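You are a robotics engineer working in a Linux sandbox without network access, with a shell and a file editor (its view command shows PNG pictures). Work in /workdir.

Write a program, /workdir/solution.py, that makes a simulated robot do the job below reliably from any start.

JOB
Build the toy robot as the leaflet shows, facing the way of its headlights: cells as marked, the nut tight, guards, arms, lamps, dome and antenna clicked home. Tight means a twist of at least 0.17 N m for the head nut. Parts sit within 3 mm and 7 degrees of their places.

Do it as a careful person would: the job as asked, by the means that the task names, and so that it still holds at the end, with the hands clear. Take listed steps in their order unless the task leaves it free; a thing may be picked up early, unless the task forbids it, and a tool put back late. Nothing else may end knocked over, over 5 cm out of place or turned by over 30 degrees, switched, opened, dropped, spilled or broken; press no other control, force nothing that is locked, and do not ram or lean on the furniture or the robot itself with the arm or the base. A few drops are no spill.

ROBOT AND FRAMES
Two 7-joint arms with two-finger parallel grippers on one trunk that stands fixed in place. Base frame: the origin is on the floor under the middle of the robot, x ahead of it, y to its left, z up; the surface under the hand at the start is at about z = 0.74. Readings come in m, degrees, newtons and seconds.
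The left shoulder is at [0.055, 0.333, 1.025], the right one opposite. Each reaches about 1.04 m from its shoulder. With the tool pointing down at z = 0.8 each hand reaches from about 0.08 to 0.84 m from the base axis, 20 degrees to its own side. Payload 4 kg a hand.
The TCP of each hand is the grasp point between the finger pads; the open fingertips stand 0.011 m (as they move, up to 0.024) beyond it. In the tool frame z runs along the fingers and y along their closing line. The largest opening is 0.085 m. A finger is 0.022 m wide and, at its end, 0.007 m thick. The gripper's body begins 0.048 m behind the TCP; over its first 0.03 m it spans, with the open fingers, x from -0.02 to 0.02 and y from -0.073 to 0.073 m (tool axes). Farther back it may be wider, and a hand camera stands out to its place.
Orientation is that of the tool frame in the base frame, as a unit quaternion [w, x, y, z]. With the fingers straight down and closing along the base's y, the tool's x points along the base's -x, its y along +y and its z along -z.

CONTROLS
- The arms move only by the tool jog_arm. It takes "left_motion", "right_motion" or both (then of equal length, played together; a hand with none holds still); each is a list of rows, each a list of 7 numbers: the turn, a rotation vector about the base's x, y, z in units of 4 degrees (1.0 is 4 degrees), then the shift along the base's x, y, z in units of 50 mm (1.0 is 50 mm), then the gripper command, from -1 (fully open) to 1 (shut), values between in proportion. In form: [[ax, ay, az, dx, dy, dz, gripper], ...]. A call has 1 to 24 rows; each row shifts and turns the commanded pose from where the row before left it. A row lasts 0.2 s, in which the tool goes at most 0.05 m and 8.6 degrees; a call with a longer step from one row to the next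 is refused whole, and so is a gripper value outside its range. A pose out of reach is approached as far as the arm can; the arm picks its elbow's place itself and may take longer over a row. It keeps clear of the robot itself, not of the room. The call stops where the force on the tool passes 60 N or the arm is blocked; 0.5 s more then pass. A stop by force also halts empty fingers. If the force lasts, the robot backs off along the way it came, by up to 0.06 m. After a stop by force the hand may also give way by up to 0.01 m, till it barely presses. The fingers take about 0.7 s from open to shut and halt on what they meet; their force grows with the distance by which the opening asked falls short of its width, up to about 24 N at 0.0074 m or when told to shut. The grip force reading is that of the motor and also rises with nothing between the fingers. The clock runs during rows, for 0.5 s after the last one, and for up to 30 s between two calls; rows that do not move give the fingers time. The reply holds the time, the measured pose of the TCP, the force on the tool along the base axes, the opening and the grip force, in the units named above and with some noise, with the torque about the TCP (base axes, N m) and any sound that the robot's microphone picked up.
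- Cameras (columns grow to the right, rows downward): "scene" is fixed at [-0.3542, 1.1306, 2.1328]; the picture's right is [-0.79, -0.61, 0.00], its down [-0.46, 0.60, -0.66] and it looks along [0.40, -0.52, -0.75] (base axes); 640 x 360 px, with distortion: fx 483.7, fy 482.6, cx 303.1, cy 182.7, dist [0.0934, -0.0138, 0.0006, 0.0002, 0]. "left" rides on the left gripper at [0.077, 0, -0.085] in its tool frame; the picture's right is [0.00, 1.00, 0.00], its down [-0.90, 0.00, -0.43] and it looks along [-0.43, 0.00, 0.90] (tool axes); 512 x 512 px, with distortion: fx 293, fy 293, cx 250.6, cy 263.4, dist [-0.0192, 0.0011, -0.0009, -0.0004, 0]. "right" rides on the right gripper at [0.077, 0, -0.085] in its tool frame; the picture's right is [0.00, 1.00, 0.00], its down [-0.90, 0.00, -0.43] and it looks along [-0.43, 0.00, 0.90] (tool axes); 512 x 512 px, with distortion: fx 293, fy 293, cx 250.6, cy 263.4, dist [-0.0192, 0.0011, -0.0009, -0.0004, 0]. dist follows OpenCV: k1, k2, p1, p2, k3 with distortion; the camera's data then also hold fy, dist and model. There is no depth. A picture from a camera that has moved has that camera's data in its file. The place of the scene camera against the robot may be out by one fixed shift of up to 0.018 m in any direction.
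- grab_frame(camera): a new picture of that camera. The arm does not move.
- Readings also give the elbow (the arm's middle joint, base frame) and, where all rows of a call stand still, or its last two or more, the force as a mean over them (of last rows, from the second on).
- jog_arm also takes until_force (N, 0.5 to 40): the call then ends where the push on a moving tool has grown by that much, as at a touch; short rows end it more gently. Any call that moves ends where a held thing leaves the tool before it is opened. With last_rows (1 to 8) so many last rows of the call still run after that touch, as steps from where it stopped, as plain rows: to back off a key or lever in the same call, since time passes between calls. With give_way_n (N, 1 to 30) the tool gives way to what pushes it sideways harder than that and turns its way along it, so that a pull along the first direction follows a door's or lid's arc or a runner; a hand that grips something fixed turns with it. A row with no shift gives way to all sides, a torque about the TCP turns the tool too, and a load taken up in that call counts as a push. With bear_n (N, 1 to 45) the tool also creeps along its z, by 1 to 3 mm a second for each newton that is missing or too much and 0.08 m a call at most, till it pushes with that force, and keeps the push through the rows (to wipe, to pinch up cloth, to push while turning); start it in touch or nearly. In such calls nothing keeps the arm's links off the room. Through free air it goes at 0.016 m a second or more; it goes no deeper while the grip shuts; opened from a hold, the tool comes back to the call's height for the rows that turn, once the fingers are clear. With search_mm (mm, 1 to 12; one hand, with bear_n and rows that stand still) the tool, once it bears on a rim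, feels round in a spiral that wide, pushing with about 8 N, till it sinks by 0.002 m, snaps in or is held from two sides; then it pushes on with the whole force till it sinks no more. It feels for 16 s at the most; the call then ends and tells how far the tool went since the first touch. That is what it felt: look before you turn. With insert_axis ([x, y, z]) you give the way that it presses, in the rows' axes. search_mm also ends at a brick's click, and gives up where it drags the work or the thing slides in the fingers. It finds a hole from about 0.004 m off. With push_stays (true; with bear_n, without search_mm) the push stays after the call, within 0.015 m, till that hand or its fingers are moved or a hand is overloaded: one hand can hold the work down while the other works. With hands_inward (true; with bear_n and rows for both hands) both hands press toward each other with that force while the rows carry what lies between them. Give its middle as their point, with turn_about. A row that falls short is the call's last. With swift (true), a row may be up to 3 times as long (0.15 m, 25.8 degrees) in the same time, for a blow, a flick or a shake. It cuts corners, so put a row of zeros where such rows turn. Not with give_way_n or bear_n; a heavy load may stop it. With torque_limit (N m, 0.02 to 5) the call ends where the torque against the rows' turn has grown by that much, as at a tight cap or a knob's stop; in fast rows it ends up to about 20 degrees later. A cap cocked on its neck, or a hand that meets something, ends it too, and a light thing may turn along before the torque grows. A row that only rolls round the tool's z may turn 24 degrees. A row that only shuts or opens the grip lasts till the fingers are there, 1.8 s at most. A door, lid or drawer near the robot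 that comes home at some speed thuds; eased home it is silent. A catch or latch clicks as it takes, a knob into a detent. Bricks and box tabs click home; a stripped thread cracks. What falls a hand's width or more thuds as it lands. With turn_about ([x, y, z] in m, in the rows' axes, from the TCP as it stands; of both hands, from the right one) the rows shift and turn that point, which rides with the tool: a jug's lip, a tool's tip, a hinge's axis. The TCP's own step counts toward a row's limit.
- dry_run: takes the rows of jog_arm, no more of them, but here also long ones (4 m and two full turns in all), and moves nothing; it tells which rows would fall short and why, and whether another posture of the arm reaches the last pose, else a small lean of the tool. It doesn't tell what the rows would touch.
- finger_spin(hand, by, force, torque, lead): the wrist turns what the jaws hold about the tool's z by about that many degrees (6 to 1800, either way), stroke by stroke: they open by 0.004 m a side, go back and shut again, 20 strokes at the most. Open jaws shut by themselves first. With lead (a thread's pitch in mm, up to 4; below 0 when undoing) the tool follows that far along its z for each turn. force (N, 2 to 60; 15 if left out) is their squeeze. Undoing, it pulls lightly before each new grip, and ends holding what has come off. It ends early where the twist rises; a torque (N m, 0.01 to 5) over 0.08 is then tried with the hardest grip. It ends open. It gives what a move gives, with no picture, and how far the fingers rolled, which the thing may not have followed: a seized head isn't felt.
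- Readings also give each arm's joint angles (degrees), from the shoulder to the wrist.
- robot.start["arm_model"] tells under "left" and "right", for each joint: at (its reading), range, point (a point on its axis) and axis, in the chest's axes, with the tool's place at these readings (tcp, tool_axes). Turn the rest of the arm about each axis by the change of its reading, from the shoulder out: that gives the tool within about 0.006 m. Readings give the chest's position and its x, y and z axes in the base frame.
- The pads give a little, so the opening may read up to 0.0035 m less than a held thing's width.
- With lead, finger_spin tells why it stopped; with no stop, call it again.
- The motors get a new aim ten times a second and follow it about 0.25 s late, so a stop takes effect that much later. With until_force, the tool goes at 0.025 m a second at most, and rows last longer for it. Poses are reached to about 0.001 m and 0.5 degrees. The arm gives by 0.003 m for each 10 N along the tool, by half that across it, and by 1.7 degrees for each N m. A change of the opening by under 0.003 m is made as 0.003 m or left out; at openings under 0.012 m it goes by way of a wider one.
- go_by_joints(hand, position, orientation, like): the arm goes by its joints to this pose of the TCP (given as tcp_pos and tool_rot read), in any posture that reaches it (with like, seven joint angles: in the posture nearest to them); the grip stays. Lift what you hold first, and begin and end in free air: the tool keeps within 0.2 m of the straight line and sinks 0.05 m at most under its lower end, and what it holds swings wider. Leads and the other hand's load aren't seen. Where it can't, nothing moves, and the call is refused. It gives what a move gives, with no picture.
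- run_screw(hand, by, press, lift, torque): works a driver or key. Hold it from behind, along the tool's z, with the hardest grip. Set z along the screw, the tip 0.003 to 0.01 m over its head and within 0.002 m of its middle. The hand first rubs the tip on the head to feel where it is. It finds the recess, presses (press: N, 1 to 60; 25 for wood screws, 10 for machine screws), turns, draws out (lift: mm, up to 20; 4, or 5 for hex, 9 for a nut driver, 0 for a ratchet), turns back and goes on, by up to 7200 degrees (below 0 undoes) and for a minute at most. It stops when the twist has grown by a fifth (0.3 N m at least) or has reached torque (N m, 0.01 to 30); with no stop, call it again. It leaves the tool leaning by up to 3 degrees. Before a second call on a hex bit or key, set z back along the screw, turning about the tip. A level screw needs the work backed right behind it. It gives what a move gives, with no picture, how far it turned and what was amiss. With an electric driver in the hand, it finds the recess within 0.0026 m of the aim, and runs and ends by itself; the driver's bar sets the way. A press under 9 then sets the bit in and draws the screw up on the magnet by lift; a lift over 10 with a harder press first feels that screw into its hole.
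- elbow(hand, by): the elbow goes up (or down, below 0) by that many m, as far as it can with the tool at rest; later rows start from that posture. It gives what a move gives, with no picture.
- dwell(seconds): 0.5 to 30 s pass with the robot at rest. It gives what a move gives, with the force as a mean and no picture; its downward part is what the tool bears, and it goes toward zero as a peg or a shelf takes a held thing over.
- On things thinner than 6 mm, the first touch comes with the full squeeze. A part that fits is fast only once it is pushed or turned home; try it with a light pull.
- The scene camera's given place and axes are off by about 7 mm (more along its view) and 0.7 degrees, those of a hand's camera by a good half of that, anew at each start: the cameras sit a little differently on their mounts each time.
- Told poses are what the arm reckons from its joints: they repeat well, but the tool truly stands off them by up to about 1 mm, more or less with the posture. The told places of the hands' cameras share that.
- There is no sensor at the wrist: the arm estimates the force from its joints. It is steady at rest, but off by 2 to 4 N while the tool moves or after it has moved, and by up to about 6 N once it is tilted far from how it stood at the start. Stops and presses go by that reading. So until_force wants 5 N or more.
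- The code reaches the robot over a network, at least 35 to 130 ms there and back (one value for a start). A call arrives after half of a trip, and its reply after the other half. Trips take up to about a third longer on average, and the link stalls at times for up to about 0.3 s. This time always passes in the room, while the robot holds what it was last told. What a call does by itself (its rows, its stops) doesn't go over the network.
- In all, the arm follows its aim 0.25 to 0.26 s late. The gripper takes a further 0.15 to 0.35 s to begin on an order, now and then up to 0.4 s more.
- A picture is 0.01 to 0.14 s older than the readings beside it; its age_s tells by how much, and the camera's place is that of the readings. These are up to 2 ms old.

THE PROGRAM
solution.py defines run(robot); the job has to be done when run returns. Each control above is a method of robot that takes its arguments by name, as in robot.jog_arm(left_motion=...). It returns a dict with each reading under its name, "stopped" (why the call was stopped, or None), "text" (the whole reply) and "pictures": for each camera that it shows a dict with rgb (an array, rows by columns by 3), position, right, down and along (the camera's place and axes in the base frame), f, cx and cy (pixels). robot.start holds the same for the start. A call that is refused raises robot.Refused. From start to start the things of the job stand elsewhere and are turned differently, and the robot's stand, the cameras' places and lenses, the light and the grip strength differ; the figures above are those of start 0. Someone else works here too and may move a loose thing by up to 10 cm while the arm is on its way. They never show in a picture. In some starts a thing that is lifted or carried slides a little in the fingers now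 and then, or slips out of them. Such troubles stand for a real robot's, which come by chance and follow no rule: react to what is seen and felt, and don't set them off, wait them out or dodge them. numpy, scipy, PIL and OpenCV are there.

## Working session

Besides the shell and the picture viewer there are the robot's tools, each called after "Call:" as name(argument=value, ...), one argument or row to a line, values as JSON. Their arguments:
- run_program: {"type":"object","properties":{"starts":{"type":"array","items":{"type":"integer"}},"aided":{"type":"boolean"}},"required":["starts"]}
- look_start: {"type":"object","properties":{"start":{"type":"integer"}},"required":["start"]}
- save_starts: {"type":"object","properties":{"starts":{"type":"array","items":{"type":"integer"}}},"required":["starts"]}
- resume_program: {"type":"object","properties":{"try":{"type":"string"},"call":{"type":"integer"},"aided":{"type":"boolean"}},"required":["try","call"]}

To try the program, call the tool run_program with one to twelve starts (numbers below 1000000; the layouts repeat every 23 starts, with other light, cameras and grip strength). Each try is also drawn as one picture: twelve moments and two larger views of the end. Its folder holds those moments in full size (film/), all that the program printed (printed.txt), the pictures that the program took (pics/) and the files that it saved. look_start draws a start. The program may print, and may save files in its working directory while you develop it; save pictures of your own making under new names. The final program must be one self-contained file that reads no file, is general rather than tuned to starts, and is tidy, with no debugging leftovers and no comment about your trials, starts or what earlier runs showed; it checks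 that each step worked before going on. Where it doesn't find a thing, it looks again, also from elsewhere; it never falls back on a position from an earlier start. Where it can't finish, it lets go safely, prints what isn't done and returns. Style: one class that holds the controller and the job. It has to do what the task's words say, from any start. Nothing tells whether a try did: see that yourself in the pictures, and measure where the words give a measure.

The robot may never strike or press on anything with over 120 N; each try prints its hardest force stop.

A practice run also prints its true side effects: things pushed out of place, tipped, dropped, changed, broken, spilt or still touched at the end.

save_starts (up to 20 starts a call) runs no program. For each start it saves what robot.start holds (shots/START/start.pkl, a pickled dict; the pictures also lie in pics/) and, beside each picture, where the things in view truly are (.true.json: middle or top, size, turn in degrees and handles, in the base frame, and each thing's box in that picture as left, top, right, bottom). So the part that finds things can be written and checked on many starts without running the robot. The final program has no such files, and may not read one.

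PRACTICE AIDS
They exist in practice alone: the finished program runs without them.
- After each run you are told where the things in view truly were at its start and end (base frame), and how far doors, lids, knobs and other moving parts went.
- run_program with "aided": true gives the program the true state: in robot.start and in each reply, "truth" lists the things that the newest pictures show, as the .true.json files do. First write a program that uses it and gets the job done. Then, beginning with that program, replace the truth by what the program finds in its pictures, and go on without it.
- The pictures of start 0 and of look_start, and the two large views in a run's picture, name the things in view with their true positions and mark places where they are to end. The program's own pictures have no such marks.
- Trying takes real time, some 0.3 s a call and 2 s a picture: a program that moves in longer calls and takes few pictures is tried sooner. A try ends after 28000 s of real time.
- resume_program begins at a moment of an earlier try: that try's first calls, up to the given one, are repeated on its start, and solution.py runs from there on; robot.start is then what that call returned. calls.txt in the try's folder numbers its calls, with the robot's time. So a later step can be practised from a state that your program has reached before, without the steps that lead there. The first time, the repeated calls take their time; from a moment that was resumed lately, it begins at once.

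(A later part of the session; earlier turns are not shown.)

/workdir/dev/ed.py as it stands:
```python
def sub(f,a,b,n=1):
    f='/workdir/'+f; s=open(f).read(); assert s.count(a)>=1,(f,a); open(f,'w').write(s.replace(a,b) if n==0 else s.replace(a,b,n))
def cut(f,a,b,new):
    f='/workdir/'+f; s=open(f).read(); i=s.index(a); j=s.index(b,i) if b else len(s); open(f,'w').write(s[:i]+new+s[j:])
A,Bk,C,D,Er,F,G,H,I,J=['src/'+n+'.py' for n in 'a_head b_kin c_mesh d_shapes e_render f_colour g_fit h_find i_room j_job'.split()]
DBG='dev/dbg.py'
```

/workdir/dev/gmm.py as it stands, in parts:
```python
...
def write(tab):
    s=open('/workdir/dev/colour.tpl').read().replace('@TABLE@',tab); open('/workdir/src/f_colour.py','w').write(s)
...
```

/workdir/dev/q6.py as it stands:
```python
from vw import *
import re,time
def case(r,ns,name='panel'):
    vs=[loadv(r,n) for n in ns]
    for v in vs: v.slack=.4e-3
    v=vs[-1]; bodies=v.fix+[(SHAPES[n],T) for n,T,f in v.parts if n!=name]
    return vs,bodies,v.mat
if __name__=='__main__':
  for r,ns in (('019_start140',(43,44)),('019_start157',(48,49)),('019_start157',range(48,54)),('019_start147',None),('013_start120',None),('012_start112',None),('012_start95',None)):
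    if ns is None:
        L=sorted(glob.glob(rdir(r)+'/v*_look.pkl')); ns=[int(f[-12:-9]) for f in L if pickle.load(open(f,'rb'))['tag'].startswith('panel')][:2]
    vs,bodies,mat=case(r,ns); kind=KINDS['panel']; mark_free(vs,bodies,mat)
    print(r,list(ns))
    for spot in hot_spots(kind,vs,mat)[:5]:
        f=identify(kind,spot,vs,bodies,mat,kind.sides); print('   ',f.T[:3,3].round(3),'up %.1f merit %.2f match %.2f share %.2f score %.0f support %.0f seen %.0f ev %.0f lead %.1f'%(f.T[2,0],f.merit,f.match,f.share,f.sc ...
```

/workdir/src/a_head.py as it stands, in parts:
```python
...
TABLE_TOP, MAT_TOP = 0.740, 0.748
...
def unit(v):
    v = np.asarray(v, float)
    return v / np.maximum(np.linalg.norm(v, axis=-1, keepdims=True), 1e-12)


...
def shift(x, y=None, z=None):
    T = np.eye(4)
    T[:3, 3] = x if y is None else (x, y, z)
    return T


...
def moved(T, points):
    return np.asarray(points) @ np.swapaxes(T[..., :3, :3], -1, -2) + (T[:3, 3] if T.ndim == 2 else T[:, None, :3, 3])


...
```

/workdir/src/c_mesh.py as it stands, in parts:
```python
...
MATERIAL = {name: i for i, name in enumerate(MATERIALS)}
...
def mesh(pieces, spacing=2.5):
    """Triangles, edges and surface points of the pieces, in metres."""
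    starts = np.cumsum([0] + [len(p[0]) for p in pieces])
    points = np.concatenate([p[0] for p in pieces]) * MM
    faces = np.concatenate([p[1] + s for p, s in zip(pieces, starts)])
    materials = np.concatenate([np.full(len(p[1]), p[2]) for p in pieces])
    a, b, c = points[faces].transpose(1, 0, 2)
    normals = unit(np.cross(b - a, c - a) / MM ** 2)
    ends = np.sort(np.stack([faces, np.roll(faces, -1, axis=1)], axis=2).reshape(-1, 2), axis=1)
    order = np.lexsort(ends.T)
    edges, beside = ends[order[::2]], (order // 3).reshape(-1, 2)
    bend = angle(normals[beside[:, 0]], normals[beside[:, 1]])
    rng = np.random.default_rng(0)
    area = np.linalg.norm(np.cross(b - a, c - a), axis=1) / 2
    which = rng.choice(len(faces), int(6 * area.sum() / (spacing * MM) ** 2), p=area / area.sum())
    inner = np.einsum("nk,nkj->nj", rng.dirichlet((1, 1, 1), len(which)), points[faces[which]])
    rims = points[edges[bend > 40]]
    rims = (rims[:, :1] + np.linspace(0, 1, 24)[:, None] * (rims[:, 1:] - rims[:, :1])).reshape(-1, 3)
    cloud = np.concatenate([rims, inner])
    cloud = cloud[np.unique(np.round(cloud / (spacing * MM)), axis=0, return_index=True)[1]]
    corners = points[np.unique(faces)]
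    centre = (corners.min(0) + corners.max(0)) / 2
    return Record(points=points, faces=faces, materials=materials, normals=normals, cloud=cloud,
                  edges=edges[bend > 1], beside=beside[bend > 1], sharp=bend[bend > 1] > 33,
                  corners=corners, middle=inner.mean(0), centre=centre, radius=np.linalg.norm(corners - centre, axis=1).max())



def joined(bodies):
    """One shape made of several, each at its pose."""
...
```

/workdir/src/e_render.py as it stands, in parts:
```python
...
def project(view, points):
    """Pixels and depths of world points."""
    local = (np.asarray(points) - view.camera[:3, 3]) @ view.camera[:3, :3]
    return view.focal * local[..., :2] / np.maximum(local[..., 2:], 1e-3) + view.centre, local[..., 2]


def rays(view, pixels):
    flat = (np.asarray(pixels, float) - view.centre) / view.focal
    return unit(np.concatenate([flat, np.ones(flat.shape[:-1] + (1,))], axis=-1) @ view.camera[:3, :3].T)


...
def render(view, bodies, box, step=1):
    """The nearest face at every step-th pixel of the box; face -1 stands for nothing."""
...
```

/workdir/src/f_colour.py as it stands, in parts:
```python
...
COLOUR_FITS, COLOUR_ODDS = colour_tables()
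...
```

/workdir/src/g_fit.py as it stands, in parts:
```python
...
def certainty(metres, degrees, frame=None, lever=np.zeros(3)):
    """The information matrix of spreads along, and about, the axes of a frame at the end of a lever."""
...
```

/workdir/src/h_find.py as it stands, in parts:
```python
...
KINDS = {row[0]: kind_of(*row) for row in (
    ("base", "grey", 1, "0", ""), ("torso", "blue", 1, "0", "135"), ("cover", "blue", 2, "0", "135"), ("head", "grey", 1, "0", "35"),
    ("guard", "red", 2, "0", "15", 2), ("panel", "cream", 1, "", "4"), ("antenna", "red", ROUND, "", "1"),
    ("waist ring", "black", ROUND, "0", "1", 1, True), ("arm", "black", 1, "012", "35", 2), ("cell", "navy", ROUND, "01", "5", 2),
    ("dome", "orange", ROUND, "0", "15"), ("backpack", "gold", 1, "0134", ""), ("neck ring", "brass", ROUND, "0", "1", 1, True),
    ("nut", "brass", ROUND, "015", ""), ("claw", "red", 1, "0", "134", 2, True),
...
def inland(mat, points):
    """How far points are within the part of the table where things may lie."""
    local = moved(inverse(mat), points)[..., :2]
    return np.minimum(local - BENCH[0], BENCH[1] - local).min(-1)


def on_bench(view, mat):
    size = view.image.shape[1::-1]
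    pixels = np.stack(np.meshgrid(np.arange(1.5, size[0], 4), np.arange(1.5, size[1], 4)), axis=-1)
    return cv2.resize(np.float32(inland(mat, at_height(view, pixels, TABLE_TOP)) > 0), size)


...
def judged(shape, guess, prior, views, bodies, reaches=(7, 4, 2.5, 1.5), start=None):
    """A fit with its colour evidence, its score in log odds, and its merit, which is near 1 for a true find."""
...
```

```bash
cd /workdir/dev; sed -n 1,30p ../src/c_mesh.py; cat > e6.py <<'E'
from ed import *
sub(C,"""corners=corners, middle=inner.mean(0),""","""specks=inner[:100], speck_faces=which[:100], corners=corners, middle=inner.mean(0),""")
sub(C,"""centre=centre, radius=np.linalg.norm(corners - centre, axis=1).max())



""","""centre=centre,
                  radius=np.linalg.norm(corners - centre, axis=1).max())


""")
open('/workdir/'+H,'a').write('''

def surprises(view, bodies, mat):
    """A view with, for each pixel, the depth of the known things and how much better each material suits it."""
    size = view.image.shape[1::-1]
    drawn = render(view, bodies + [(view.fingers, view.tool)], np.r_[0, 0, size])
    sights, normals = rays(view, np.indices(size).T), drawn.normals[drawn.face]
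    depth = (drawn.levels[drawn.face] - normals @ view.camera[:3, 3]) * (sights @ view.camera[:3, 2]) / np.sum(normals * sights, axis=2)
    fits = COLOUR_FITS[view.tones]
    fits[..., MATERIAL["other"]] = np.maximum(fits[..., [MATERIAL["mat"], MATERIAL["wood"]]].max(2), 1 - on_bench(view, mat))
    known = cv2.dilate(np.take_along_axis(fits, drawn.materials[drawn.face, None], axis=2), np.ones((3, 3)))
    depth[[0, -1]] = depth[:, [0, -1]] = 0
    return Record(**vars(view), depth=np.where(drawn.face < 0, np.abs(depth), depth), gains=np.float16(fits - known[..., None]))


def likeness(shape, poses, views, count):
    """How much better than the known things a shape suits views with surprises, judged by so many specks of it."""
    poses, faces, total = np.float32(poses), shape.speck_faces[:count], 0
    points = moved(poses, np.float32(shape.specks[:count] - shape.middle))
    for view in views:
        pixels, depth = project(view, points)
        cell = tuple(np.clip(pixels[..., ::-1] + 0.5, 0, np.subtract(view.depth.shape, 1)).astype(int).transpose(2, 0, 1))
        facing = np.einsum("nij,ni->nj", poses[:, :3, :3], unit(view.camera[:3, 3] - poses[:, :3, 3])) @ shape.normals[faces].T
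        total = total + np.sum(view.gains[(*cell, shape.materials[faces])] * np.maximum(facing, 0) * (depth < view.depth[cell]), axis=1)
    return total - 1000 * np.maximum(TABLE_TOP - points[..., 2].min(1), 0)


def search_perched(kind, views, bodies, mat):
    """The best find of a part that may lean on one of the bodies, or lie on top of it, in any pose at all."""
    shape, rng, fits = kind.shape, np.random.default_rng(0), []
    lit = [surprises(view, bodies, mat) for view in views]

    def strewn(poses, count, metres, degrees):
        poses = poses[rng.integers(len(poses), size=count)]
        poses[:, :3, :3] = Rotation.from_rotvec(rng.normal(0, np.radians(degrees), (count, 3))).as_matrix() @ poses[:, :3, :3]
        poses[:, :3, 3] += rng.normal(0, metres, (count, 3))
        return poses

    poses = np.array([shift(point) for other, T in bodies for point in moved(T, other.cloud[::20]) if inland(mat, point) > 0])
    poses = strewn(poses, 100000, 0.5 * shape.radius, 180)
    poses = poses[np.argsort(-likeness(shape, poses, lit, 25))]
    for _ in range(4):
        near = np.linalg.norm(poses[:, :3, 3] - poses[0, :3, 3], axis=1) < 1.5 * shape.radius
        for _ in range(3):
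            best = strewn(poses[near][:8], 3000, 0.2 * shape.radius, 180)
            for share in (1, 0.7, 0.5, 0.3, 0.2, 0):
                best = best[np.argsort(-likeness(shape, best, lit, 100))[:40]]
                best = np.r_[best, strewn(best, 1000, share * 0.15 * shape.radius, share * 20)]
            fits.append(judged(shape, best[0] @ shift(-shape.middle), certainty(0.005, 15), views, bodies))
        poses = poses[~near]
    return fits
''')
E
python e6.py; cat > q9.py <<'E'
from q6 import *
for r,ns,c in (('019_start140',(43,44),(0.585,0.397,0.774)),('019_start157',(48,49),(0.434,0.14,0.814)),('019_start157',range(48,54),(0.434,0.14,0.814))):
    vs,bodies,mat=case(r,ns); kind=KINDS['panel']; t=time.time()
    fs=search_perched(kind,vs,bodies[1:],mat); print(r,time.time()-t)
    for f in fs: print('   ',((moved(f.T,kind.shape.middle)-c)*1000).round(),f.T[2,:3].round(1),'merit %.2f match %.2f share %.2f score %.0f support %.0f seen %.0f ev %.0f'%(f.merit,f.match,f.share,f.score,f.support,f.seen,f.evidence))
E
./py q9.py
```

```text
# ---------------------------------------------------------------- shapes (drawn in mm)

MATERIALS = ("other", "mat", "wood", "blue", "navy", "red", "green", "orange", "gold", "grey",
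             "black", "cream", "steel", "brass", "glass", "hole", "hand")
MATERIAL = {name: i for i, name in enumerate(MATERIALS)}


def circle(radius, count=24):
    a = np.linspace(0, 2 * np.pi, count, endpoint=False)
    return radius * (1 + 3.3 / count ** 2) * np.c_[np.cos(a), np.sin(a)]


def oblong(half_x, half_y, radius=0.0, count=5):
    """A rectangle, with rounded corners if a radius is given."""
    points = []
    for k, (sx, sy) in enumerate(((1, 1), (-1, 1), (-1, -1), (1, -1))):
        for a in np.radians(90 * k + np.linspace(0, 90, count if radius else 1)):
            points.append((sx * (half_x - radius) + radius * np.cos(a), sy * (half_y - radius) + radius * np.sin(a)))
    return np.array(points)


def resampled(outline, angles):
    """Where rays from the origin cross a convex outline."""
    side = np.roll(outline, -1, axis=0) - outline
    normal = np.c_[side[:, 1], -side[:, 0]]
    rays = np.c_[np.cos(angles), np.sin(angles)]
    return rays / np.max(rays @ (normal / np.sum(normal * outline, axis=1, keepdims=True)).T, axis=1, keepdims=True)


019_start140 3.236912488937378
    [  67. -123.  140.] [-0.9 -0.3 -0.4] merit 0.80 match 0.58 share 0.98 score 371 support 4 seen 138 ev 2525
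    [  84. -138.  156.] [ 0.3 -0.6  0.8] merit 0.74 match 0.52 share 0.98 score 300 support -18 seen 110 ev 2225
    [  99. -149.  143.] [ 0.5 -0.9  0.1] merit 0.52 match 0.34 share 0.89 score 91 support -26 seen 70 ev 998
    [ 1. 45. -2.] [-0.9 -0.2 -0.3] merit 0.47 match 0.36 share 0.80 score -25 support -41 seen 184 ev 181
    [  2.  39. -15.] [ 0.7 -0.3 -0.6] merit 0.58 match 0.45 share 0.85 score -9 support -29 seen 224 ev 216
    [ -3.  39. -16.] [-0.8 -0.5 -0.2] merit 0.52 match 0.40 share 0.83 score -23 support -34 seen 148 ev 108
    [  37. -177.  191.] [ 0.6 -0.7  0.2] merit 0.12 match 0.28 share 0.46 score -60 support -42 seen 48 ev 1596
    [  51. -169.  172.] [ 0.2 -1.   0.1] merit 0.28 match 0.28 share 0.66 score 16 support -35 seen 47 ev 1117
    [  41. -172.  180.] [ 0.2 -1.   0.1] merit 0.31 match 0.32 share 0.65 score 21 support -30 seen 43 ev 1127
    [  72. -196.  116.] [ 0.8 -0.6  0.2] merit 0.13 match 0.23 share 0.52 score -2 support -2 seen 8 ev 18
    [  76. -194.   96.] [-0.4 -0.9  0.2] merit -0.10 match 0.16 share 0.32 score -10 support -8 seen 22 ev 28
    [  57. -187.  120.] [ 0.7 -0.7  0.3] merit -0.28 match 0.18 share 0.08 score -29 support -14 seen 18 ev 121
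019_start157 3.2533626556396484
    [12. -3.  1.] [ 0.7 -0.1  0.7] merit 0.61 match 0.38 share 0.95 score 73 support -46 seen 276 ev 885
    [13.  1.  9.] [ 0.8  0.5 -0.2] merit 0.53 match 0.34 share 0.90 score 19 support -87 seen 261 ev 912
    [11. -7.  9.] [ 0.7 -0.3  0.7] merit 0.56 match 0.37 share 0.90 score 46 support -68 seen 270 ev 951
    [ 27. -50. -61.] [ 0.9  0.4 -0.2] merit 0.71 match 0.47 share 0.98 score 34 support -5 seen 71 ev 272
    [ 26. -54. -62.] [ 1.   0.  -0.1] merit 0.64 match 0.39 share 0.99 score 20 support -32 seen 123 ev 361
    [ 16. -50. -81.] [ 0.6 -0.2 -0.8] merit 0.76 match 0.52 share 1.00 score 26 support -7 seen 80 ev 245
    [10. -4. 13.] [-0.6 -0.6  0.5] merit 0.60 match 0.40 share 0.92 score 88 support -40 seen 136 ev 1013
    [12. -1. 24.] [0.6 0.3 0.7] merit 0.58 match 0.37 share 0.93 score 27 support -58 seen 183 ev 676
    [12. -2. 27.] [0.6 0.3 0.8] merit 0.55 match 0.33 share 0.93 score 12 support -66 seen 173 ev 625
    [ 91.   2. 134.] [-0.3  0.3  0.9] merit 0.96 match 0.79 share 0.97 score 252 support 35 seen 60 ev 1541
    [ 90.   1. 135.] [-0.2  0.3  0.9] merit 0.98 match 0.80 share 0.97 score 249 support 32 seen 59 ev 1533
    [ 93.   6. 132.] [-0.4  0.2  0.9] merit 0.90 match 0.73 share 0.95 score 227 support 19 seen 60 ev 1525
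019_start157 8.114891052246094
    [14.  4.  1.] [ 0.9  0.5 -0.2] merit 0.61 match 0.45 share 0.88 score 90 support -86 seen 486 ev 1541
    [ 8. -1.  9.] [ 0.6 -0.   0.8] merit 0.69 match 0.49 share 0.94 score 176 support -47 seen 496 ev 1750
    [17. -4. -1.] [ 0.9 -0.1  0.4] merit 0.59 match 0.40 share 0.90 score 126 support -67 seen 371 ev 1594
    [ 44. -50. -64.] [ 0.8  0.2 -0.6] merit 0.65 match 0.40 share 0.98 score 11 support -36 seen 133 ev 350
    [ 48. -52. -50.] [0.9 0.5 0. ] merit 0.62 match 0.41 share 0.93 score 6 support -40 seen 173 ev 359
    [ 40. -53. -53.] [ 0.8  0.4 -0.5] merit 0.53 match 0.31 share 0.93 score -16 support -61 seen 171 ev 372
    [15. -8. 18.] [-0.7  0.5  0.5] merit 0.53 match 0.40 share 0.83 score 91 support -80 seen 266 ev 1720
    [ 9.  2. 17.] [-0.6  0.  -0.8] merit 0.74 match 0.56 share 0.93 score 197 support -2 seen 268 ev 1579
    [ 3.  0. 11.] [-0.4  0.1  0.9] merit 0.70 match 0.52 share 0.92 score 219 support 5 seen 341 ev 1748
    [ 42. -58. -49.] [ 0.6 -0.3  0.8] merit 0.69 match 0.47 share 0.96 score 27 support -23 seen 116 ev 376
    [ 66. -51. -57.] [ 0.9 -0.4  0.3] merit 0.75 match 0.54 share 0.96 score 22 support -14 seen 146 ev 260
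    [ 39. -46. -69.] [0.9 0.1 0.4] merit 0.75 match 0.51 share 1.00 score 29 support -12 seen 86 ev 291
```

```bash
cd /workdir/dev; cat > e7.py <<'E'
from ed import *
sub(C,"""specks=inner[:100], speck_faces=which[:100], ""","""specks=inner[specks], speck_faces=which[specks], """)
sub(C,"""    corners = points[np.unique(faces)]
""","""    rarity = np.bincount(materials, area)[materials[which]] ** -0.8
    specks = rng.choice(len(which), 100, p=rarity / rarity.sum())
    corners = points[np.unique(faces)]
""")
sub(H,"""        total = total + np.sum(view.gains[(*cell, shape.materials[faces])] * np.maximum(facing, 0) * (depth < view.depth[cell]), axis=1)
""","""        gains = view.gains[(*cell, shape.materials[faces])] * np.maximum(facing, 0) * (depth < view.depth[cell])
        total = total + np.arcsinh(gains.sum(1) / count * 30)
""")
sub(H,"best = strewn(poses[near][:8], 3000, 0.2 * shape.radius, 180)","best = strewn(poses[near][:8], 20000, 0.25 * shape.radius, 180)")
E
python e7.py; sed -i 's/bodies\[1:\]/bodies/' q9.py; ./py q9.py
```

```text
019_start140 5.597114086151123
    [ -9.  34. -15.] [ 0.9  0.3 -0.3] merit 0.62 match 0.47 share 0.88 score 6 support -20 seen 166 ev 228
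    [-15.  48. -10.] [ 0.8 -0.4 -0.4] merit 0.57 match 0.40 share 0.88 score -3 support -18 seen 113 ev 135
    [-9. 35. -8.] [ 1.   0.1 -0. ] merit 0.41 match 0.37 share 0.72 score -28 support -40 seen 207 ev 183
    [  18. -211.   22.] [ 0.9  0.1 -0.5] merit -0.07 match 0.19 share 0.33 score -142 support -101 seen 224 ev 729
    [  27. -214.   18.] [ 0.7  0.2 -0.7] merit -0.26 match 0.14 share 0.14 score -26 support -18 seen 51 ev 64
    [  19. -215.   11.] [ 0.8  0.5 -0.4] merit -0.17 match 0.20 share 0.20 score -68 support -41 seen 101 ev 278
    [  57. -189.  108.] [ 0.8 -0.6  0.1] merit 0.15 match 0.27 share 0.51 score -4 support -3 seen 15 ev 22
    [  61. -194.  107.] [ 0.6 -0.8  0. ] merit 0.27 match 0.38 share 0.55 score -1 support -1 seen 14 ev 20
    [  69. -186.  117.] [-0.3  0.9 -0.3] merit 0.47 match 0.66 share 0.50 score -0 support 0 seen 5 ev 0
    [ 258. -132.   -1.] [ 0.3 -0.   1. ] merit 0.30 match 0.45 share 0.50 score -4 support -2 seen 13 ev 0
    [ 278. -116.   -8.] [-0.2 -0.7  0.6] merit 0.33 match 0.50 share 0.50 score 3 support 4 seen 19 ev 0
    [ 266. -121.    0.] [ 0.1 -0.5  0.8] merit 0.42 match 0.61 share 0.50 score 1 support 2 seen 7 ev 0
019_start157 5.658013105392456
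    [1. 0. 2.] [ 0.3 -0.   0.9] merit 0.93 match 0.73 share 0.98 score 302 support 140 seen 453 ev 1135
    [2. 2. 1.] [0.4 0.8 0.5] merit 0.45 match 0.29 share 0.85 score -53 support -160 seen 388 ev 1012
    [13.  3.  8.] [ 0.8  0.1 -0.5] merit 0.56 match 0.41 share 0.86 score 45 support -47 seen 295 ev 905
    [ 36. -56. -72.] [ 0.7 -0.3 -0.6] merit 0.52 match 0.23 share 0.99 score -2 support -51 seen 116 ev 341
    [ 33. -58. -67.] [ 0.7 -0.2 -0.7] merit 0.56 match 0.28 share 1.00 score 6 support -46 seen 114 ev 355
    [ 27. -64. -60.] [ 1.  -0.   0.3] merit 0.53 match 0.27 share 0.97 score -11 support -63 seen 182 ev 382
    [ 22. -63. -55.] [ 0.8 -0.6  0. ] merit 0.45 match 0.27 share 0.87 score -15 support -53 seen 176 ev 389
    [ 18. -60. -53.] [ 1.  -0.2  0.1] merit 0.49 match 0.31 share 0.88 score -10 support -61 seen 157 ev 441
    [ 18. -67. -56.] [ 0.8 -0.3  0.5] merit 0.55 match 0.34 share 0.92 score -7 support -51 seen 194 ev 424
    [12. -4. 13.] [ 0.7  0.3 -0.6] merit 0.57 match 0.35 share 0.94 score 2 support -98 seen 275 ev 761
    [13. -5. 11.] [ 0.8  0.3 -0.5] merit 0.54 match 0.33 share 0.91 score -14 support -108 seen 278 ev 765
    [21.  1. 13.] [ 0.9  0.4 -0.3] merit 0.47 match 0.27 share 0.90 score -29 support -88 seen 180 ev 507
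019_start157 15.498258829116821
    [14. -1.  7.] [ 0.8 -0.1  0.6] merit 0.66 match 0.47 share 0.91 score 180 support -33 seen 380 ev 1734
    [11.  1.  8.] [0.7 0.  0.7] merit 0.66 match 0.46 share 0.93 score 176 support -46 seen 399 ev 1742
    [ 13.  13. -21.] [ 1.  -0.2 -0. ] merit 0.25 match 0.28 share 0.62 score -40 support -102 seen 312 ev 1739
    [ 45. -56. -69.] [-1.   0.1 -0.2] merit 0.65 match 0.38 share 1.00 score 34 support -30 seen 128 ev 432
    [ 51. -57. -53.] [ 1.  -0.1 -0.1] merit 0.55 match 0.36 share 0.90 score -19 support -68 seen 204 ev 408
    [ 51. -62. -43.] [ 0.7  0.2 -0.7] merit 0.39 match 0.30 share 0.77 score -81 support -101 seen 276 ev 449
    [11. -2.  7.] [ 0.7 -0.1  0.7] merit 0.66 match 0.46 share 0.92 score 176 support -44 seen 409 ev 1746
    [22.  3.  9.] [ 1.  -0.   0.1] merit 0.37 match 0.27 share 0.77 score 3 support -100 seen 251 ev 1271
    [12. -1. 10.] [ 0.7 -0.   0.7] merit 0.68 match 0.49 share 0.92 score 182 support -36 seen 373 ev 1740
    [307. 221.  44.] [-0.4  0.1 -0.9] merit 0.63 match 0.86 share 0.50 score 17 support 20 seen 20 ev 0
    [317. 227.  32.] [-0.7 -0.2 -0.7] merit 0.54 match 0.75 share 0.50 score 11 support 15 seen 18 ev 0
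    [308. 215.  41.] [-0.7 -0.2 -0.7] merit 0.34 match 0.51 share 0.50 score -3 support -2 seen 40 ev 0
```

```bash
cd /workdir; ls; wc -l src/*; ls runs | tail -15; diff <(cat old/src_019/c_mesh.py) src/c_mesh.py
```

```text
dev
log.txt
old
pics
runs
shots
solution.py
src
src_011
start0
view
   116 src/a_head.py
    98 src/b_kin.py
   125 src/c_mesh.py
   182 src/d_shapes.py
   106 src/e_render.py
    97 src/f_colour.py
   149 src/g_fit.py
   378 src/h_find.py
   455 src/i_room.py
   711 src/j_job.py
  2417 total
016_start132
017_start116
018_start120
019_start138
019_start140
019_start141
019_start146
019_start147
019_start149
019_start150
019_start151
019_start155
019_start157
019_start158
019_start160
103a104,105
>     rarity = np.bincount(materials, area)[materials[which]] ** -0.8
>     specks = rng.choice(len(which), 100, p=rarity / rarity.sum())
108,109c110,111
<                   corners=corners, middle=inner.mean(0), centre=centre, radius=np.linalg.norm(corners - centre, axis=1).max())
< 
---
>                   specks=inner[specks], speck_faces=which[specks], corners=corners, middle=inner.mean(0), centre=centre,
>                   radius=np.linalg.norm(corners - centre, axis=1).max())
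```

```bash
cd /workdir; cat src/h_find.py
```

```text
# ---------------------------------------------------------------- finding things on the bench

SIDES = [np.eye(4), turn(0, 90), turn(0, -90), turn(1, 90), turn(1, -90), turn(0, 180)]
ROUND = 24


def come_to_rest(shape, side):
    """The orientation into which a shape falls from one of its sides."""
    tips = turn(2, np.arange(0, 360, 30)) @ turn(1, 1) @ turn(2, -np.arange(0, 360, 30))
    for _ in range(40):
        tries = np.r_[[side], tips @ side]
        side = tries[np.argmin(np.max(tries[:, 2, :3] @ (shape.middle - shape.corners).T, axis=1) + 3e-5 * (np.arange(13) > 0))]
    return side


def kind_of(name, key, spins, common, rare, count=1, reversible=False):
    """A part's telling material, how many turns about z leave it the same, which of the SIDES it often lies on and
    which after a fall, and whether it is the same upside down."""
    shape = SHAPES[name]
    rests = [come_to_rest(shape, SIDES[int(k)]) for k in common + rare]
    return Record(name=name, shape=shape, key=MATERIAL[key], spins=spins, count=count, sides=rests, common=rests[:len(common)] or rests,
                  reversal=shift(2 * shape.centre[2] * UP) @ SIDES[5] if reversible else np.eye(4))


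KINDS = {row[0]: kind_of(*row) for row in (
    ("base", "grey", 1, "0", ""), ("torso", "blue", 1, "0", "135"), ("cover", "blue", 2, "0", "135"), ("head", "grey", 1, "0", "35"),
    ("guard", "red", 2, "0", "15", 2), ("panel", "cream", 1, "", "4"), ("antenna", "red", ROUND, "", "1"),
    ("waist ring", "black", ROUND, "0", "1", 1, True), ("arm", "black", 1, "012", "35", 2), ("cell", "navy", ROUND, "01", "5", 2),
    ("dome", "orange", ROUND, "0", "15"), ("backpack", "gold", 1, "0134", ""), ("neck ring", "brass", ROUND, "0", "1", 1, True),
    ("nut", "brass", ROUND, "015", ""), ("claw", "red", 1, "0", "134", 2, True),
    ("green lamp", "green", ROUND, "01", ""), ("red lamp", "red", ROUND, "01", ""))}
# Turns that leave a part's outline the same, but not its face.
TWINS = {**dict.fromkeys(("base", "torso", "head", "panel"), turn(2, 180)), "backpack": shift(0, 0, 0.05) @ turn(0, 180)}
PANEL_TURNS = shift(27.15 * MM * UP) @ turn(0, np.arange(0, 360, 90)) @ shift(-27.15 * MM * UP)
HOMES = {"panel": shift(np.r_[PANEL_SLOT, 0] * MM) @ turn(2, 180), "antenna": shift(np.r_[ANTENNA_BLOCK, 0] * MM)}
BENCH = np.array([(-0.183, -0.61), (0.34, 0.58)])


def lookup(view, points, table):
    """The entries of a picture-sized table under world points; zero out of view."""
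    pixels, depth = project(view, points)
    pixels[depth < 0.02] = -9
    return cv2.remap(table, np.clip(pixels, -9, 999).astype(np.float32), None, cv2.INTER_NEAREST)


def uncovered(view, bodies):
    """The pixels that show neither the fingers nor one of the bodies."""
    size = view.image.shape[1::-1]
    free = render(view, list(bodies) + [(view.fingers, view.tool)], np.r_[0, 0, size], 2).face < 0
    return cv2.erode(cv2.resize(free.astype(np.float32), size, interpolation=cv2.INTER_NEAREST), np.ones((3, 3)))


def inland(mat, points):
    """How far points are within the part of the table where things may lie."""
    local = moved(inverse(mat), points)[..., :2]
    return np.minimum(local - BENCH[0], BENCH[1] - local).min(-1)


def on_bench(view, mat):
    size = view.image.shape[1::-1]
    pixels = np.stack(np.meshgrid(np.arange(1.5, size[0], 4), np.arange(1.5, size[1], 4)), axis=-1)
    return cv2.resize(np.float32(inland(mat, at_height(view, pixels, TABLE_TOP)) > 0), size)


def best_border(views, places, inside, outside):
    """The place that has wood on the outside of a border and none on its inside."""
    score = np.zeros(len(places))
    for view in views:
        wood = (cv2.blur(COLOUR_FITS[view.tones, MATERIAL["wood"]], (3, 3)) + 1) * uncovered(view, [])
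        for k in range(0, len(places), 4000):
            within, beyond = (lookup(view, moved(places[k:k + 4000], side), wood) for side in (inside, outside))
            score[k:k + 4000] += np.sum((beyond - within) * (within * beyond > 0), axis=1)
    return places[np.argmax(score)]


def grid_of(xs, ys, z, yaws):
    x, y, yaw = np.reshape(np.meshgrid(xs, ys, yaws), (3, -1))
    places = turn(2, yaw)
    places[:, :3, 3] = np.c_[x, y, np.full(len(x), z)]
    return places


def border(half_x, half_y, count):
    """Points along a rectangle's four sides."""
    corners = oblong(half_x, half_y)
    points = np.linspace(corners, np.roll(corners, -1, axis=0), count + 2)[1:-1].reshape(-1, 2)
    return np.c_[points, np.zeros(len(points))] * MM


def find_mat(views):
    places = grid_of(np.arange(0.3, 0.68, 0.008), np.arange(-0.14, 0.26, 0.008), MAT_TOP, (-3, -1.5, 0, 1.5, 3))
    guess = best_border(views, places, border(131, 421, 12), border(149, 439, 12))
    return fit(MAT, guess, certainty((0.01, 0.01, 1e-4), (0.02, 0.02, 2)), views, [], (8, 4, 2))


def find_leaflet(views, mat):
    card = turn(1, -65) @ shift(0.15, 0, 0)
    inside, outside = (moved(card, border(150 + d, 220 + d, 8)) for d in (-12, 12))
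    places = mat @ grid_of(np.arange(0.1, 0.46, 0.012), np.arange(-0.5, 0.5, 0.012), TABLE_TOP - MAT_TOP, np.arange(-42, 43, 4))
    guess = best_border(views, places, inside, outside)
    return fit(LEAFLET, guess, certainty((0.01, 0.01, 0.001), (0.1, 0.1, 3)), views, [], (8, 5, 3))


def floor_under(mat, points):
    local = moved(inverse(mat), points)
    return np.where(np.all(np.abs(local[..., :2]) < np.multiply(MAT_HALF, MM), axis=-1), MAT_TOP, TABLE_TOP)


def standing(shape, orientation, spot):
    """A shape in the given orientation with its middle over a spot and its lowest point on it."""
    R = orientation[:3, :3]
    return pose(spot - np.r_[(R @ shape.middle)[:2], np.min(shape.corners @ R[2])], R)


def settled(shape, T, mat):
    """The pose in which a part comes to rest below T, and how sure that makes it; over the mat's edge it tips."""
    middle = moved(T, shape.middle)
    local = moved(inverse(mat), middle)
    beyond = np.abs(local[:2]) - np.multiply(MAT_HALF, MM)
    edge = mat @ turn(2, 90 * np.argmax(beyond) + 180 * (local[np.argmax(beyond)] < 0))
    tips = np.arange(0, 33, 2) if -2 * MM < beyond.max() < shape.radius else np.zeros(1)
    tipped = shift(middle) @ edge @ turn(1, tips) @ inverse(edge)
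    tipped[:, :3, 3] = middle
    tipped = tipped @ shift(-middle) @ T
    points = moved(tipped, shape.cloud)
    lift = np.max(floor_under(mat, points) - points[..., 2], axis=1)
    best = np.argmin(lift + 1e-5 * tips)
    level = np.ptp(floor_under(mat, points[best] + 2 * MM * np.sign(points[best] - middle))) == 0
    prior = certainty((0.01, 0.01, 3e-4), (1.0, 1.0, 20)) if level else certainty((0.01, 0.01, 0.003), (4, 10, 20), edge)
    return shift(0, 0, lift[best]) @ tipped[best], prior


def stand_of(kind, mat):
    """A list with a part's pose in its stand, if it has one."""
    return [mat @ HOMES[kind.name]] if kind.name in HOMES else []


def hot_spots(kind, views, mat):
    """Places on the bench that show a part's telling colour, the likeliest first."""
    shape, step = kind.shape, 4 * MM
    x, y = np.meshgrid(*[np.arange(*ends, step) for ends in BENCH.T])
    points = moved(mat, np.stack([x, y, np.full(x.shape, min(abs(shape.middle[2]), 0.03) + 2 * MM)], axis=-1))
    heat = sum(lookup(v, points, np.maximum(COLOUR_ODDS[v.tones, kind.key] - 1, 0) * v.free) for v in views)
    heat = heat / np.maximum(sum(lookup(v, points, v.free) for v in views), 1)
    size = min(shape.radius, 0.06) / step
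    heat = cv2.GaussianBlur(heat, (0, 0), 0.45 * size)
    peaks = (heat == ndimage.maximum_filter(heat, int(1.5 * size))) & (heat > 0.08 * heat.max() + 0.01)
    return points[peaks][np.argsort(-heat[peaks])]


def guesses_at(kind, spot, views, mat, sides):
    """A part on each side and in each heading, slid about a spot to where its colours suit best; best first."""
    shape = kind.shape
    size = min(shape.radius, 0.075)
    scale, half, slide = size / 15, 22, 12
    offsets = np.moveaxis(np.mgrid[-half - slide:half + slide + 1, -half - slide:half + slide + 1], 0, -1)
    points = spot + scale * np.stack([offsets[..., 1], -offsets[..., 0], 0 * offsets[..., 0]], axis=-1)
    merit = lambda v: lookup(v, points[half:-half, half:-half], v.free).mean() / np.linalg.norm(v.camera[:3, 3] - spot) ** 2
    layers = []
    for view in sorted(views, key=merit)[-2:]:
        eye = view.camera[:3, 3]
        overhead = Record(camera=pose(eye, turn(0, 180)), focal=np.full(2, (eye[2] - spot[2]) / scale),
                          centre=half + (eye - spot)[:2] * (1, -1) / scale)
        odds = {m: lookup(view, points, COLOUR_ODDS[view.tones, m] * view.free) for m in np.unique(shape.materials)}
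        layers.append((overhead, odds))
    guesses = []
    for side in sides:
        for yaw in np.arange(0, 360 / (kind.spins if abs(side[2, 2]) > 0.9 else 1), 15):
            T = standing(shape, turn(2, yaw) @ side, np.r_[spot[:2], floor_under(mat, spot)])
            score = 0
            for overhead, odds in layers:
                drawn = render(overhead, [(shape, T)], np.array([0, 0, 2 * half + 1, 2 * half + 1]))
                materials = drawn.materials[drawn.face]
                score = score + sum(cv2.matchTemplate(odds[m], np.float32(materials == m), cv2.TM_CCORR) for m in odds)
            row, column = np.unravel_index(np.argmax(score), score.shape)
            guesses.append((score.max(), shift((column - slide) * scale, (slide - row) * scale, 0) @ T))
    return [T for _, T in sorted(guesses, key=lambda guess: -guess[0])]


def difference(kind, A, B):
    """The angle between two poses of a part, where turns that leave it the same don't count."""
    spins = kind.spins
    if spins == ROUND:
        return angle(A[:3, 2], B[:3, 2])
    return min(apart(A @ turn(2, 360 * k / spins), B)[1] for k in range(spins))


def contrast(views, shape, T, rivals, bodies):
    """The colour evidence for and against a shape at T, from the pixels that would differ with the rivals in its stead."""
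    gains = [np.zeros(0)]
    for view in views:
        box = window(view, shape, T, 4)
        if box is not None:
            others = bystanders(view, shape, T, bodies) + [(view.fingers, view.tool)]
            this, that = (drawn.materials[drawn.face] for drawn in (render(view, some + others, box) for some in ([(shape, T)], rivals)))
            patch = np.s_[box[1]:box[3], box[0]:box[2]]
            differ = ndimage.binary_erosion(this != that, np.ones((2, 2))) & (view.image[patch].max(2) < 250)
            fits = COLOUR_FITS[view.tones[patch][differ]]
            fits[:, MATERIAL["other"]] = np.maximum(fits[:, MATERIAL["mat"]], fits[:, MATERIAL["wood"]])
            gains.append(fits[np.arange(len(fits)), this[differ]] - fits[np.arange(len(fits)), that[differ]])
    gains = np.concatenate(gains)
    return gains[gains > 0].sum(), -gains[gains < 0].sum()


def judged(shape, guess, prior, views, bodies, reaches=(7, 4, 2.5, 1.5), start=None):
    """A fit with its colour evidence, its score in log odds, and its merit, which is near 1 for a true find."""
    found = fit(shape, guess, prior, views, bodies, reaches, start)
    pro, contra = contrast(found.views, shape, found.T, [], bodies)
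    strayed = offset(found.T, guess)
    found.share, found.evidence = (pro + 1) / (pro + contra + 2), pro + contra
    found.score = found.support + 0.15 * (pro - contra) - strayed @ prior @ strayed / 2
    found.merit = (found.match + found.share) / 1.2 - 0.5
    return found


def lead_of(best, rivals):
    """How far a score is ahead of its rivals, in units of what chance makes of it; it is plain beyond 1."""
    return (best.score - max(rival.score for rival in rivals)) / np.sqrt(2 * abs(best.score) + 20)


def socket_proof(T, views):
    """Evidence that the backpack's socket, a dark spot, is at the end where T has it."""
    total = 0.0
    for view, (sign, end) in itertools.product(views, ((1, T), (-1, T @ TWINS["backpack"]))):
        spots = moved(end, np.c_[np.r_[circle(1.5, 6), np.zeros((1, 2)), circle(6.5, 8)], np.full(15, 50)] * MM)
        to_eye = view.camera[:3, 3] - spots[6]
        size = view.focal[0] * 6.4 * MM * (end[:3, 2] @ to_eye) / (to_eye @ to_eye)
        grey = lookup(view, spots[None], np.float32(view.image.sum(2)) * view.free)[0]
        if size > 2 and grey.min() > 0:
            total += sign * np.clip(0.78 - grey[:7].min() / np.median(grey[7:]), -0.2, 0.3) * (size - 2) * 2
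    return total


def twin_proof(kind, T, views, bodies):
    """Evidence that a part is as at T, not as its twin; it is plain beyond 1 or -1."""
    if kind.name == "backpack":
        return socket_proof(T, views)
    return np.subtract(*contrast(views, kind.shape, T, [(kind.shape, T @ TWINS[kind.name])], bodies)) / 150


def identify(kind, spot, views, bodies, mat, sides, known=()):
    """The pose at a spot that the views bear out best, with its lead; their free pixels must be marked."""
    twin = TWINS.get(kind.name, kind.reversal)
    differs = lambda A, B: min(difference(kind, A, B), difference(kind, A @ twin, B)) > 30
    homes = [home for home in stand_of(kind, mat) if np.linalg.norm((home[:3, 3] - spot)[:2]) < 0.03]
    stood = lambda T: (pose(np.r_[T[:2, 3], MAT_TOP], T), certainty((0.002, 0.002, 0.0006), (3, 3, 2)))
    judge = lambda T: judged(kind.shape, *(stood(T) if homes and T[2, 2] > 0.9 else settled(kind.shape, T, mat)), views, bodies)
    guesses, rivals = guesses_at(kind, spot, views, mat, sides), []
    for k, T in enumerate(guesses):
        new_side = all(angle(T[2, :3], other[2, :3]) > 30 for other in rivals)
        if all(differs(T, other) for other in rivals) and (new_side or len(rivals) < 4 and k < 40):
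            rivals.append(T)
    fits = [judge(T) for T in [*known, *homes, *rivals]]
    best = max(fits, key=lambda found: found.score)
    pivot = shift(moved(best.T, kind.shape.centre))
    fits += [judge(pivot @ turn(2, yaw) @ inverse(pivot) @ best.T) for yaw in (0, -12, 12, 180)]
    best = max(fits, key=lambda found: found.score)
    lead = lead_of(best, [Record(score=0)] + [found for found in fits if differs(found.T, best.T)])
    if kind.name in TWINS:
        proof = twin_proof(kind, best.T, best.views, bodies)
        best, lead = judge(best.T @ twin) if proof < 0 else best, min(lead, abs(proof))
    elif best.T[2, 2] < -0.5:
        best.T = best.T @ twin
    best.lead = lead
    return best


def in_fingers(shape, hold, width, view, bodies, doubt):
    """The pose of a held part that a view bears out best. It may have slid; the farther it would have swung, the
    poorer the fit must be, and the plainer the lead."""
    local = moved(inverse(hold), shape.cloud)
    outside = np.maximum(np.abs(local[:, ::2] - (0, finger_tip(width) - 18 * MM)) - (11 * MM, 18 * MM), 0).sum(1)
    gap = outside - np.abs(local[:, 1])
    pivot = view.tool @ shift(local[gap < gap.min() + 1.5 * MM].mean(0) * (1, 0, 1))
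    guess = view.tool @ inverse(hold)
    lever, fall = pivot[:3, 3] - guess[:3, 3], np.degrees(np.arctan2(-view.tool[2, 0], -view.tool[2, 2]))

    def tried(across, along, swung, swings, slides, ways=(0,)):
        fits = []
        for way, swing, slide in itertools.product(ways, swings, slides):
            frame = pivot @ turn(1, way)
            start = frame @ shift(slide * MM * UP) @ turn(1, swing) @ inverse(frame) @ guess
            prior = certainty((across * MM, 0.25 * MM, along * MM), (1, swung, 1), frame, lever)
            fits.append(judged(shape, guess, prior, [view], bodies, start=start))
        return max(fits, key=lambda found: found.score)

    best = tried(0.8, 1.0, 2, (0,), (0,))
    for good, lead, *search_for in ((np.inf, 0.6, 1.0, 4, 2.5, (0,), (-4, 0, 4, 8), (0, fall)[:1 + (abs(fall) > 15)]),
                                    (np.inf if doubt else 0.85, 1.0, 3, 4, 12, (0, -8, 8, -18, 18), (0, -4, 5)),
                                    (0.7, 2.5, 4, 5, 40, (-30, 30, -45, 45, -62, 62, -80, 80), (0, -4, 5))):
        if best.merit < good and lead_of(other := tried(*search_for), [best]) > lead:
            best = other
    return best


def on_seat(shape, seat, depth, play, views, bodies):
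    """The pose at or over a seat that the views bear out best, whether that is home, and the lead of that answer."""
    fits = []
    for up in np.r_[np.arange(0, min(depth + 3 * MM, 0.024), 4 * MM), np.arange(0.024, depth + 3 * MM, 7 * MM)]:
        if up < 0.024 or max(found.merit for found in fits) < 0.85:
            fits.append(judged(shape, shift(up * UP) @ seat, certainty((0.0007, 0.0007, 0.002), (2, 2, 3)), views, bodies, (4, 2.5, 1.5)))
            fits[-1].home = np.all(np.less(apart(fits[-1].T, seat), (play, 5)))
    best = max(fits, key=lambda found: found.score)
    best.lead = lead_of(best, [Record(score=0)] + [found for found in fits if found.home != best.home])
    return best


def mark_free(views, bodies, mat):
    for view in views:
        view.free = uncovered(view, bodies) * on_bench(view, mat)


def search(kind, views, bodies, mat, sides):
    """The best find of a part anywhere on the bench, among what the bodies leave uncovered."""
    mark_free(views, bodies, mat)
    best = Record(merit=0, lead=0)
    for spot in [home[:3, 3] for home in stand_of(kind, mat)] + list(hot_spots(kind, views, mat)[:5]):
        found = identify(kind, spot, views, bodies, mat, sides)
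        if found.score > 0 and inland(mat, moved(found.T, kind.shape.middle)) > 0:
            found.merit -= 0.5 * np.exp(-found.score / 100) * (kind.name == "panel")  # the bare mat has its colour, too
            best = max(best, found, key=lambda found: found.merit)
        if best.merit > 0.85 or best.merit > 0.6 and kind.name in HOMES and best.T[2, 2] > 0.9:
            break
    return best


def surprises(view, bodies, mat):
    """A view with, for each pixel, the depth of the known things and how much better each material suits it."""
    size = view.image.shape[1::-1]
    drawn = render(view, bodies + [(view.fingers, view.tool)], np.r_[0, 0, size])
    sights, normals = rays(view, np.indices(size).T), drawn.normals[drawn.face]
    depth = (drawn.levels[drawn.face] - normals @ view.camera[:3, 3]) * (sights @ view.camera[:3, 2]) / np.sum(normals * sights, axis=2)
    fits = COLOUR_FITS[view.tones]
    fits[..., MATERIAL["other"]] = np.maximum(fits[..., [MATERIAL["mat"], MATERIAL["wood"]]].max(2), 1 - on_bench(view, mat))
    known = cv2.dilate(np.take_along_axis(fits, drawn.materials[drawn.face, None], axis=2), np.ones((3, 3)))
    depth[[0, -1]] = depth[:, [0, -1]] = 0
    return Record(**vars(view), depth=np.where(drawn.face < 0, np.abs(depth), depth), gains=np.float16(fits - known[..., None]))


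def likeness(shape, poses, views, count):
    """How much better than the known things a shape suits views with surprises, judged by so many specks of it."""
    poses, faces, total = np.float32(poses), shape.speck_faces[:count], 0
    points = moved(poses, np.float32(shape.specks[:count] - shape.middle))
    for view in views:
        pixels, depth = project(view, points)
        cell = tuple(np.clip(pixels[..., ::-1] + 0.5, 0, np.subtract(view.depth.shape, 1)).astype(int).transpose(2, 0, 1))
        facing = np.einsum("nij,ni->nj", poses[:, :3, :3], unit(view.camera[:3, 3] - poses[:, :3, 3])) @ shape.normals[faces].T
        gains = view.gains[(*cell, shape.materials[faces])] * np.maximum(facing, 0) * (depth < view.depth[cell])
        total = total + np.arcsinh(gains.sum(1) / count * 30)
    return total - 1000 * np.maximum(TABLE_TOP - points[..., 2].min(1), 0)


def search_perched(kind, views, bodies, mat):
    """The best find of a part that may lean on one of the bodies, or lie on top of it, in any pose at all."""
    shape, rng, fits = kind.shape, np.random.default_rng(0), []
    lit = [surprises(view, bodies, mat) for view in views]

    def strewn(poses, count, metres, degrees):
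        poses = poses[rng.integers(len(poses), size=count)]
        poses[:, :3, :3] = Rotation.from_rotvec(rng.normal(0, np.radians(degrees), (count, 3))).as_matrix() @ poses[:, :3, :3]
        poses[:, :3, 3] += rng.normal(0, metres, (count, 3))
        return poses

    poses = np.array([shift(point) for other, T in bodies for point in moved(T, other.cloud[::20]) if inland(mat, point) > 0])
    poses = strewn(poses, 100000, 0.5 * shape.radius, 180)
    poses = poses[np.argsort(-likeness(shape, poses, lit, 25))]
    for _ in range(4):
        near = np.linalg.norm(poses[:, :3, 3] - poses[0, :3, 3], axis=1) < 1.5 * shape.radius
        for _ in range(3):
            best = strewn(poses[near][:8], 20000, 0.25 * shape.radius, 180)
            for share in (1, 0.7, 0.5, 0.3, 0.2, 0):
                best = best[np.argsort(-likeness(shape, best, lit, 100))[:40]]
                best = np.r_[best, strewn(best, 1000, share * 0.15 * shape.radius, share * 20)]
            fits.append(judged(shape, best[0] @ shift(-shape.middle), certainty(0.005, 15), views, bodies))
        poses = poses[~near]
    return fits
```

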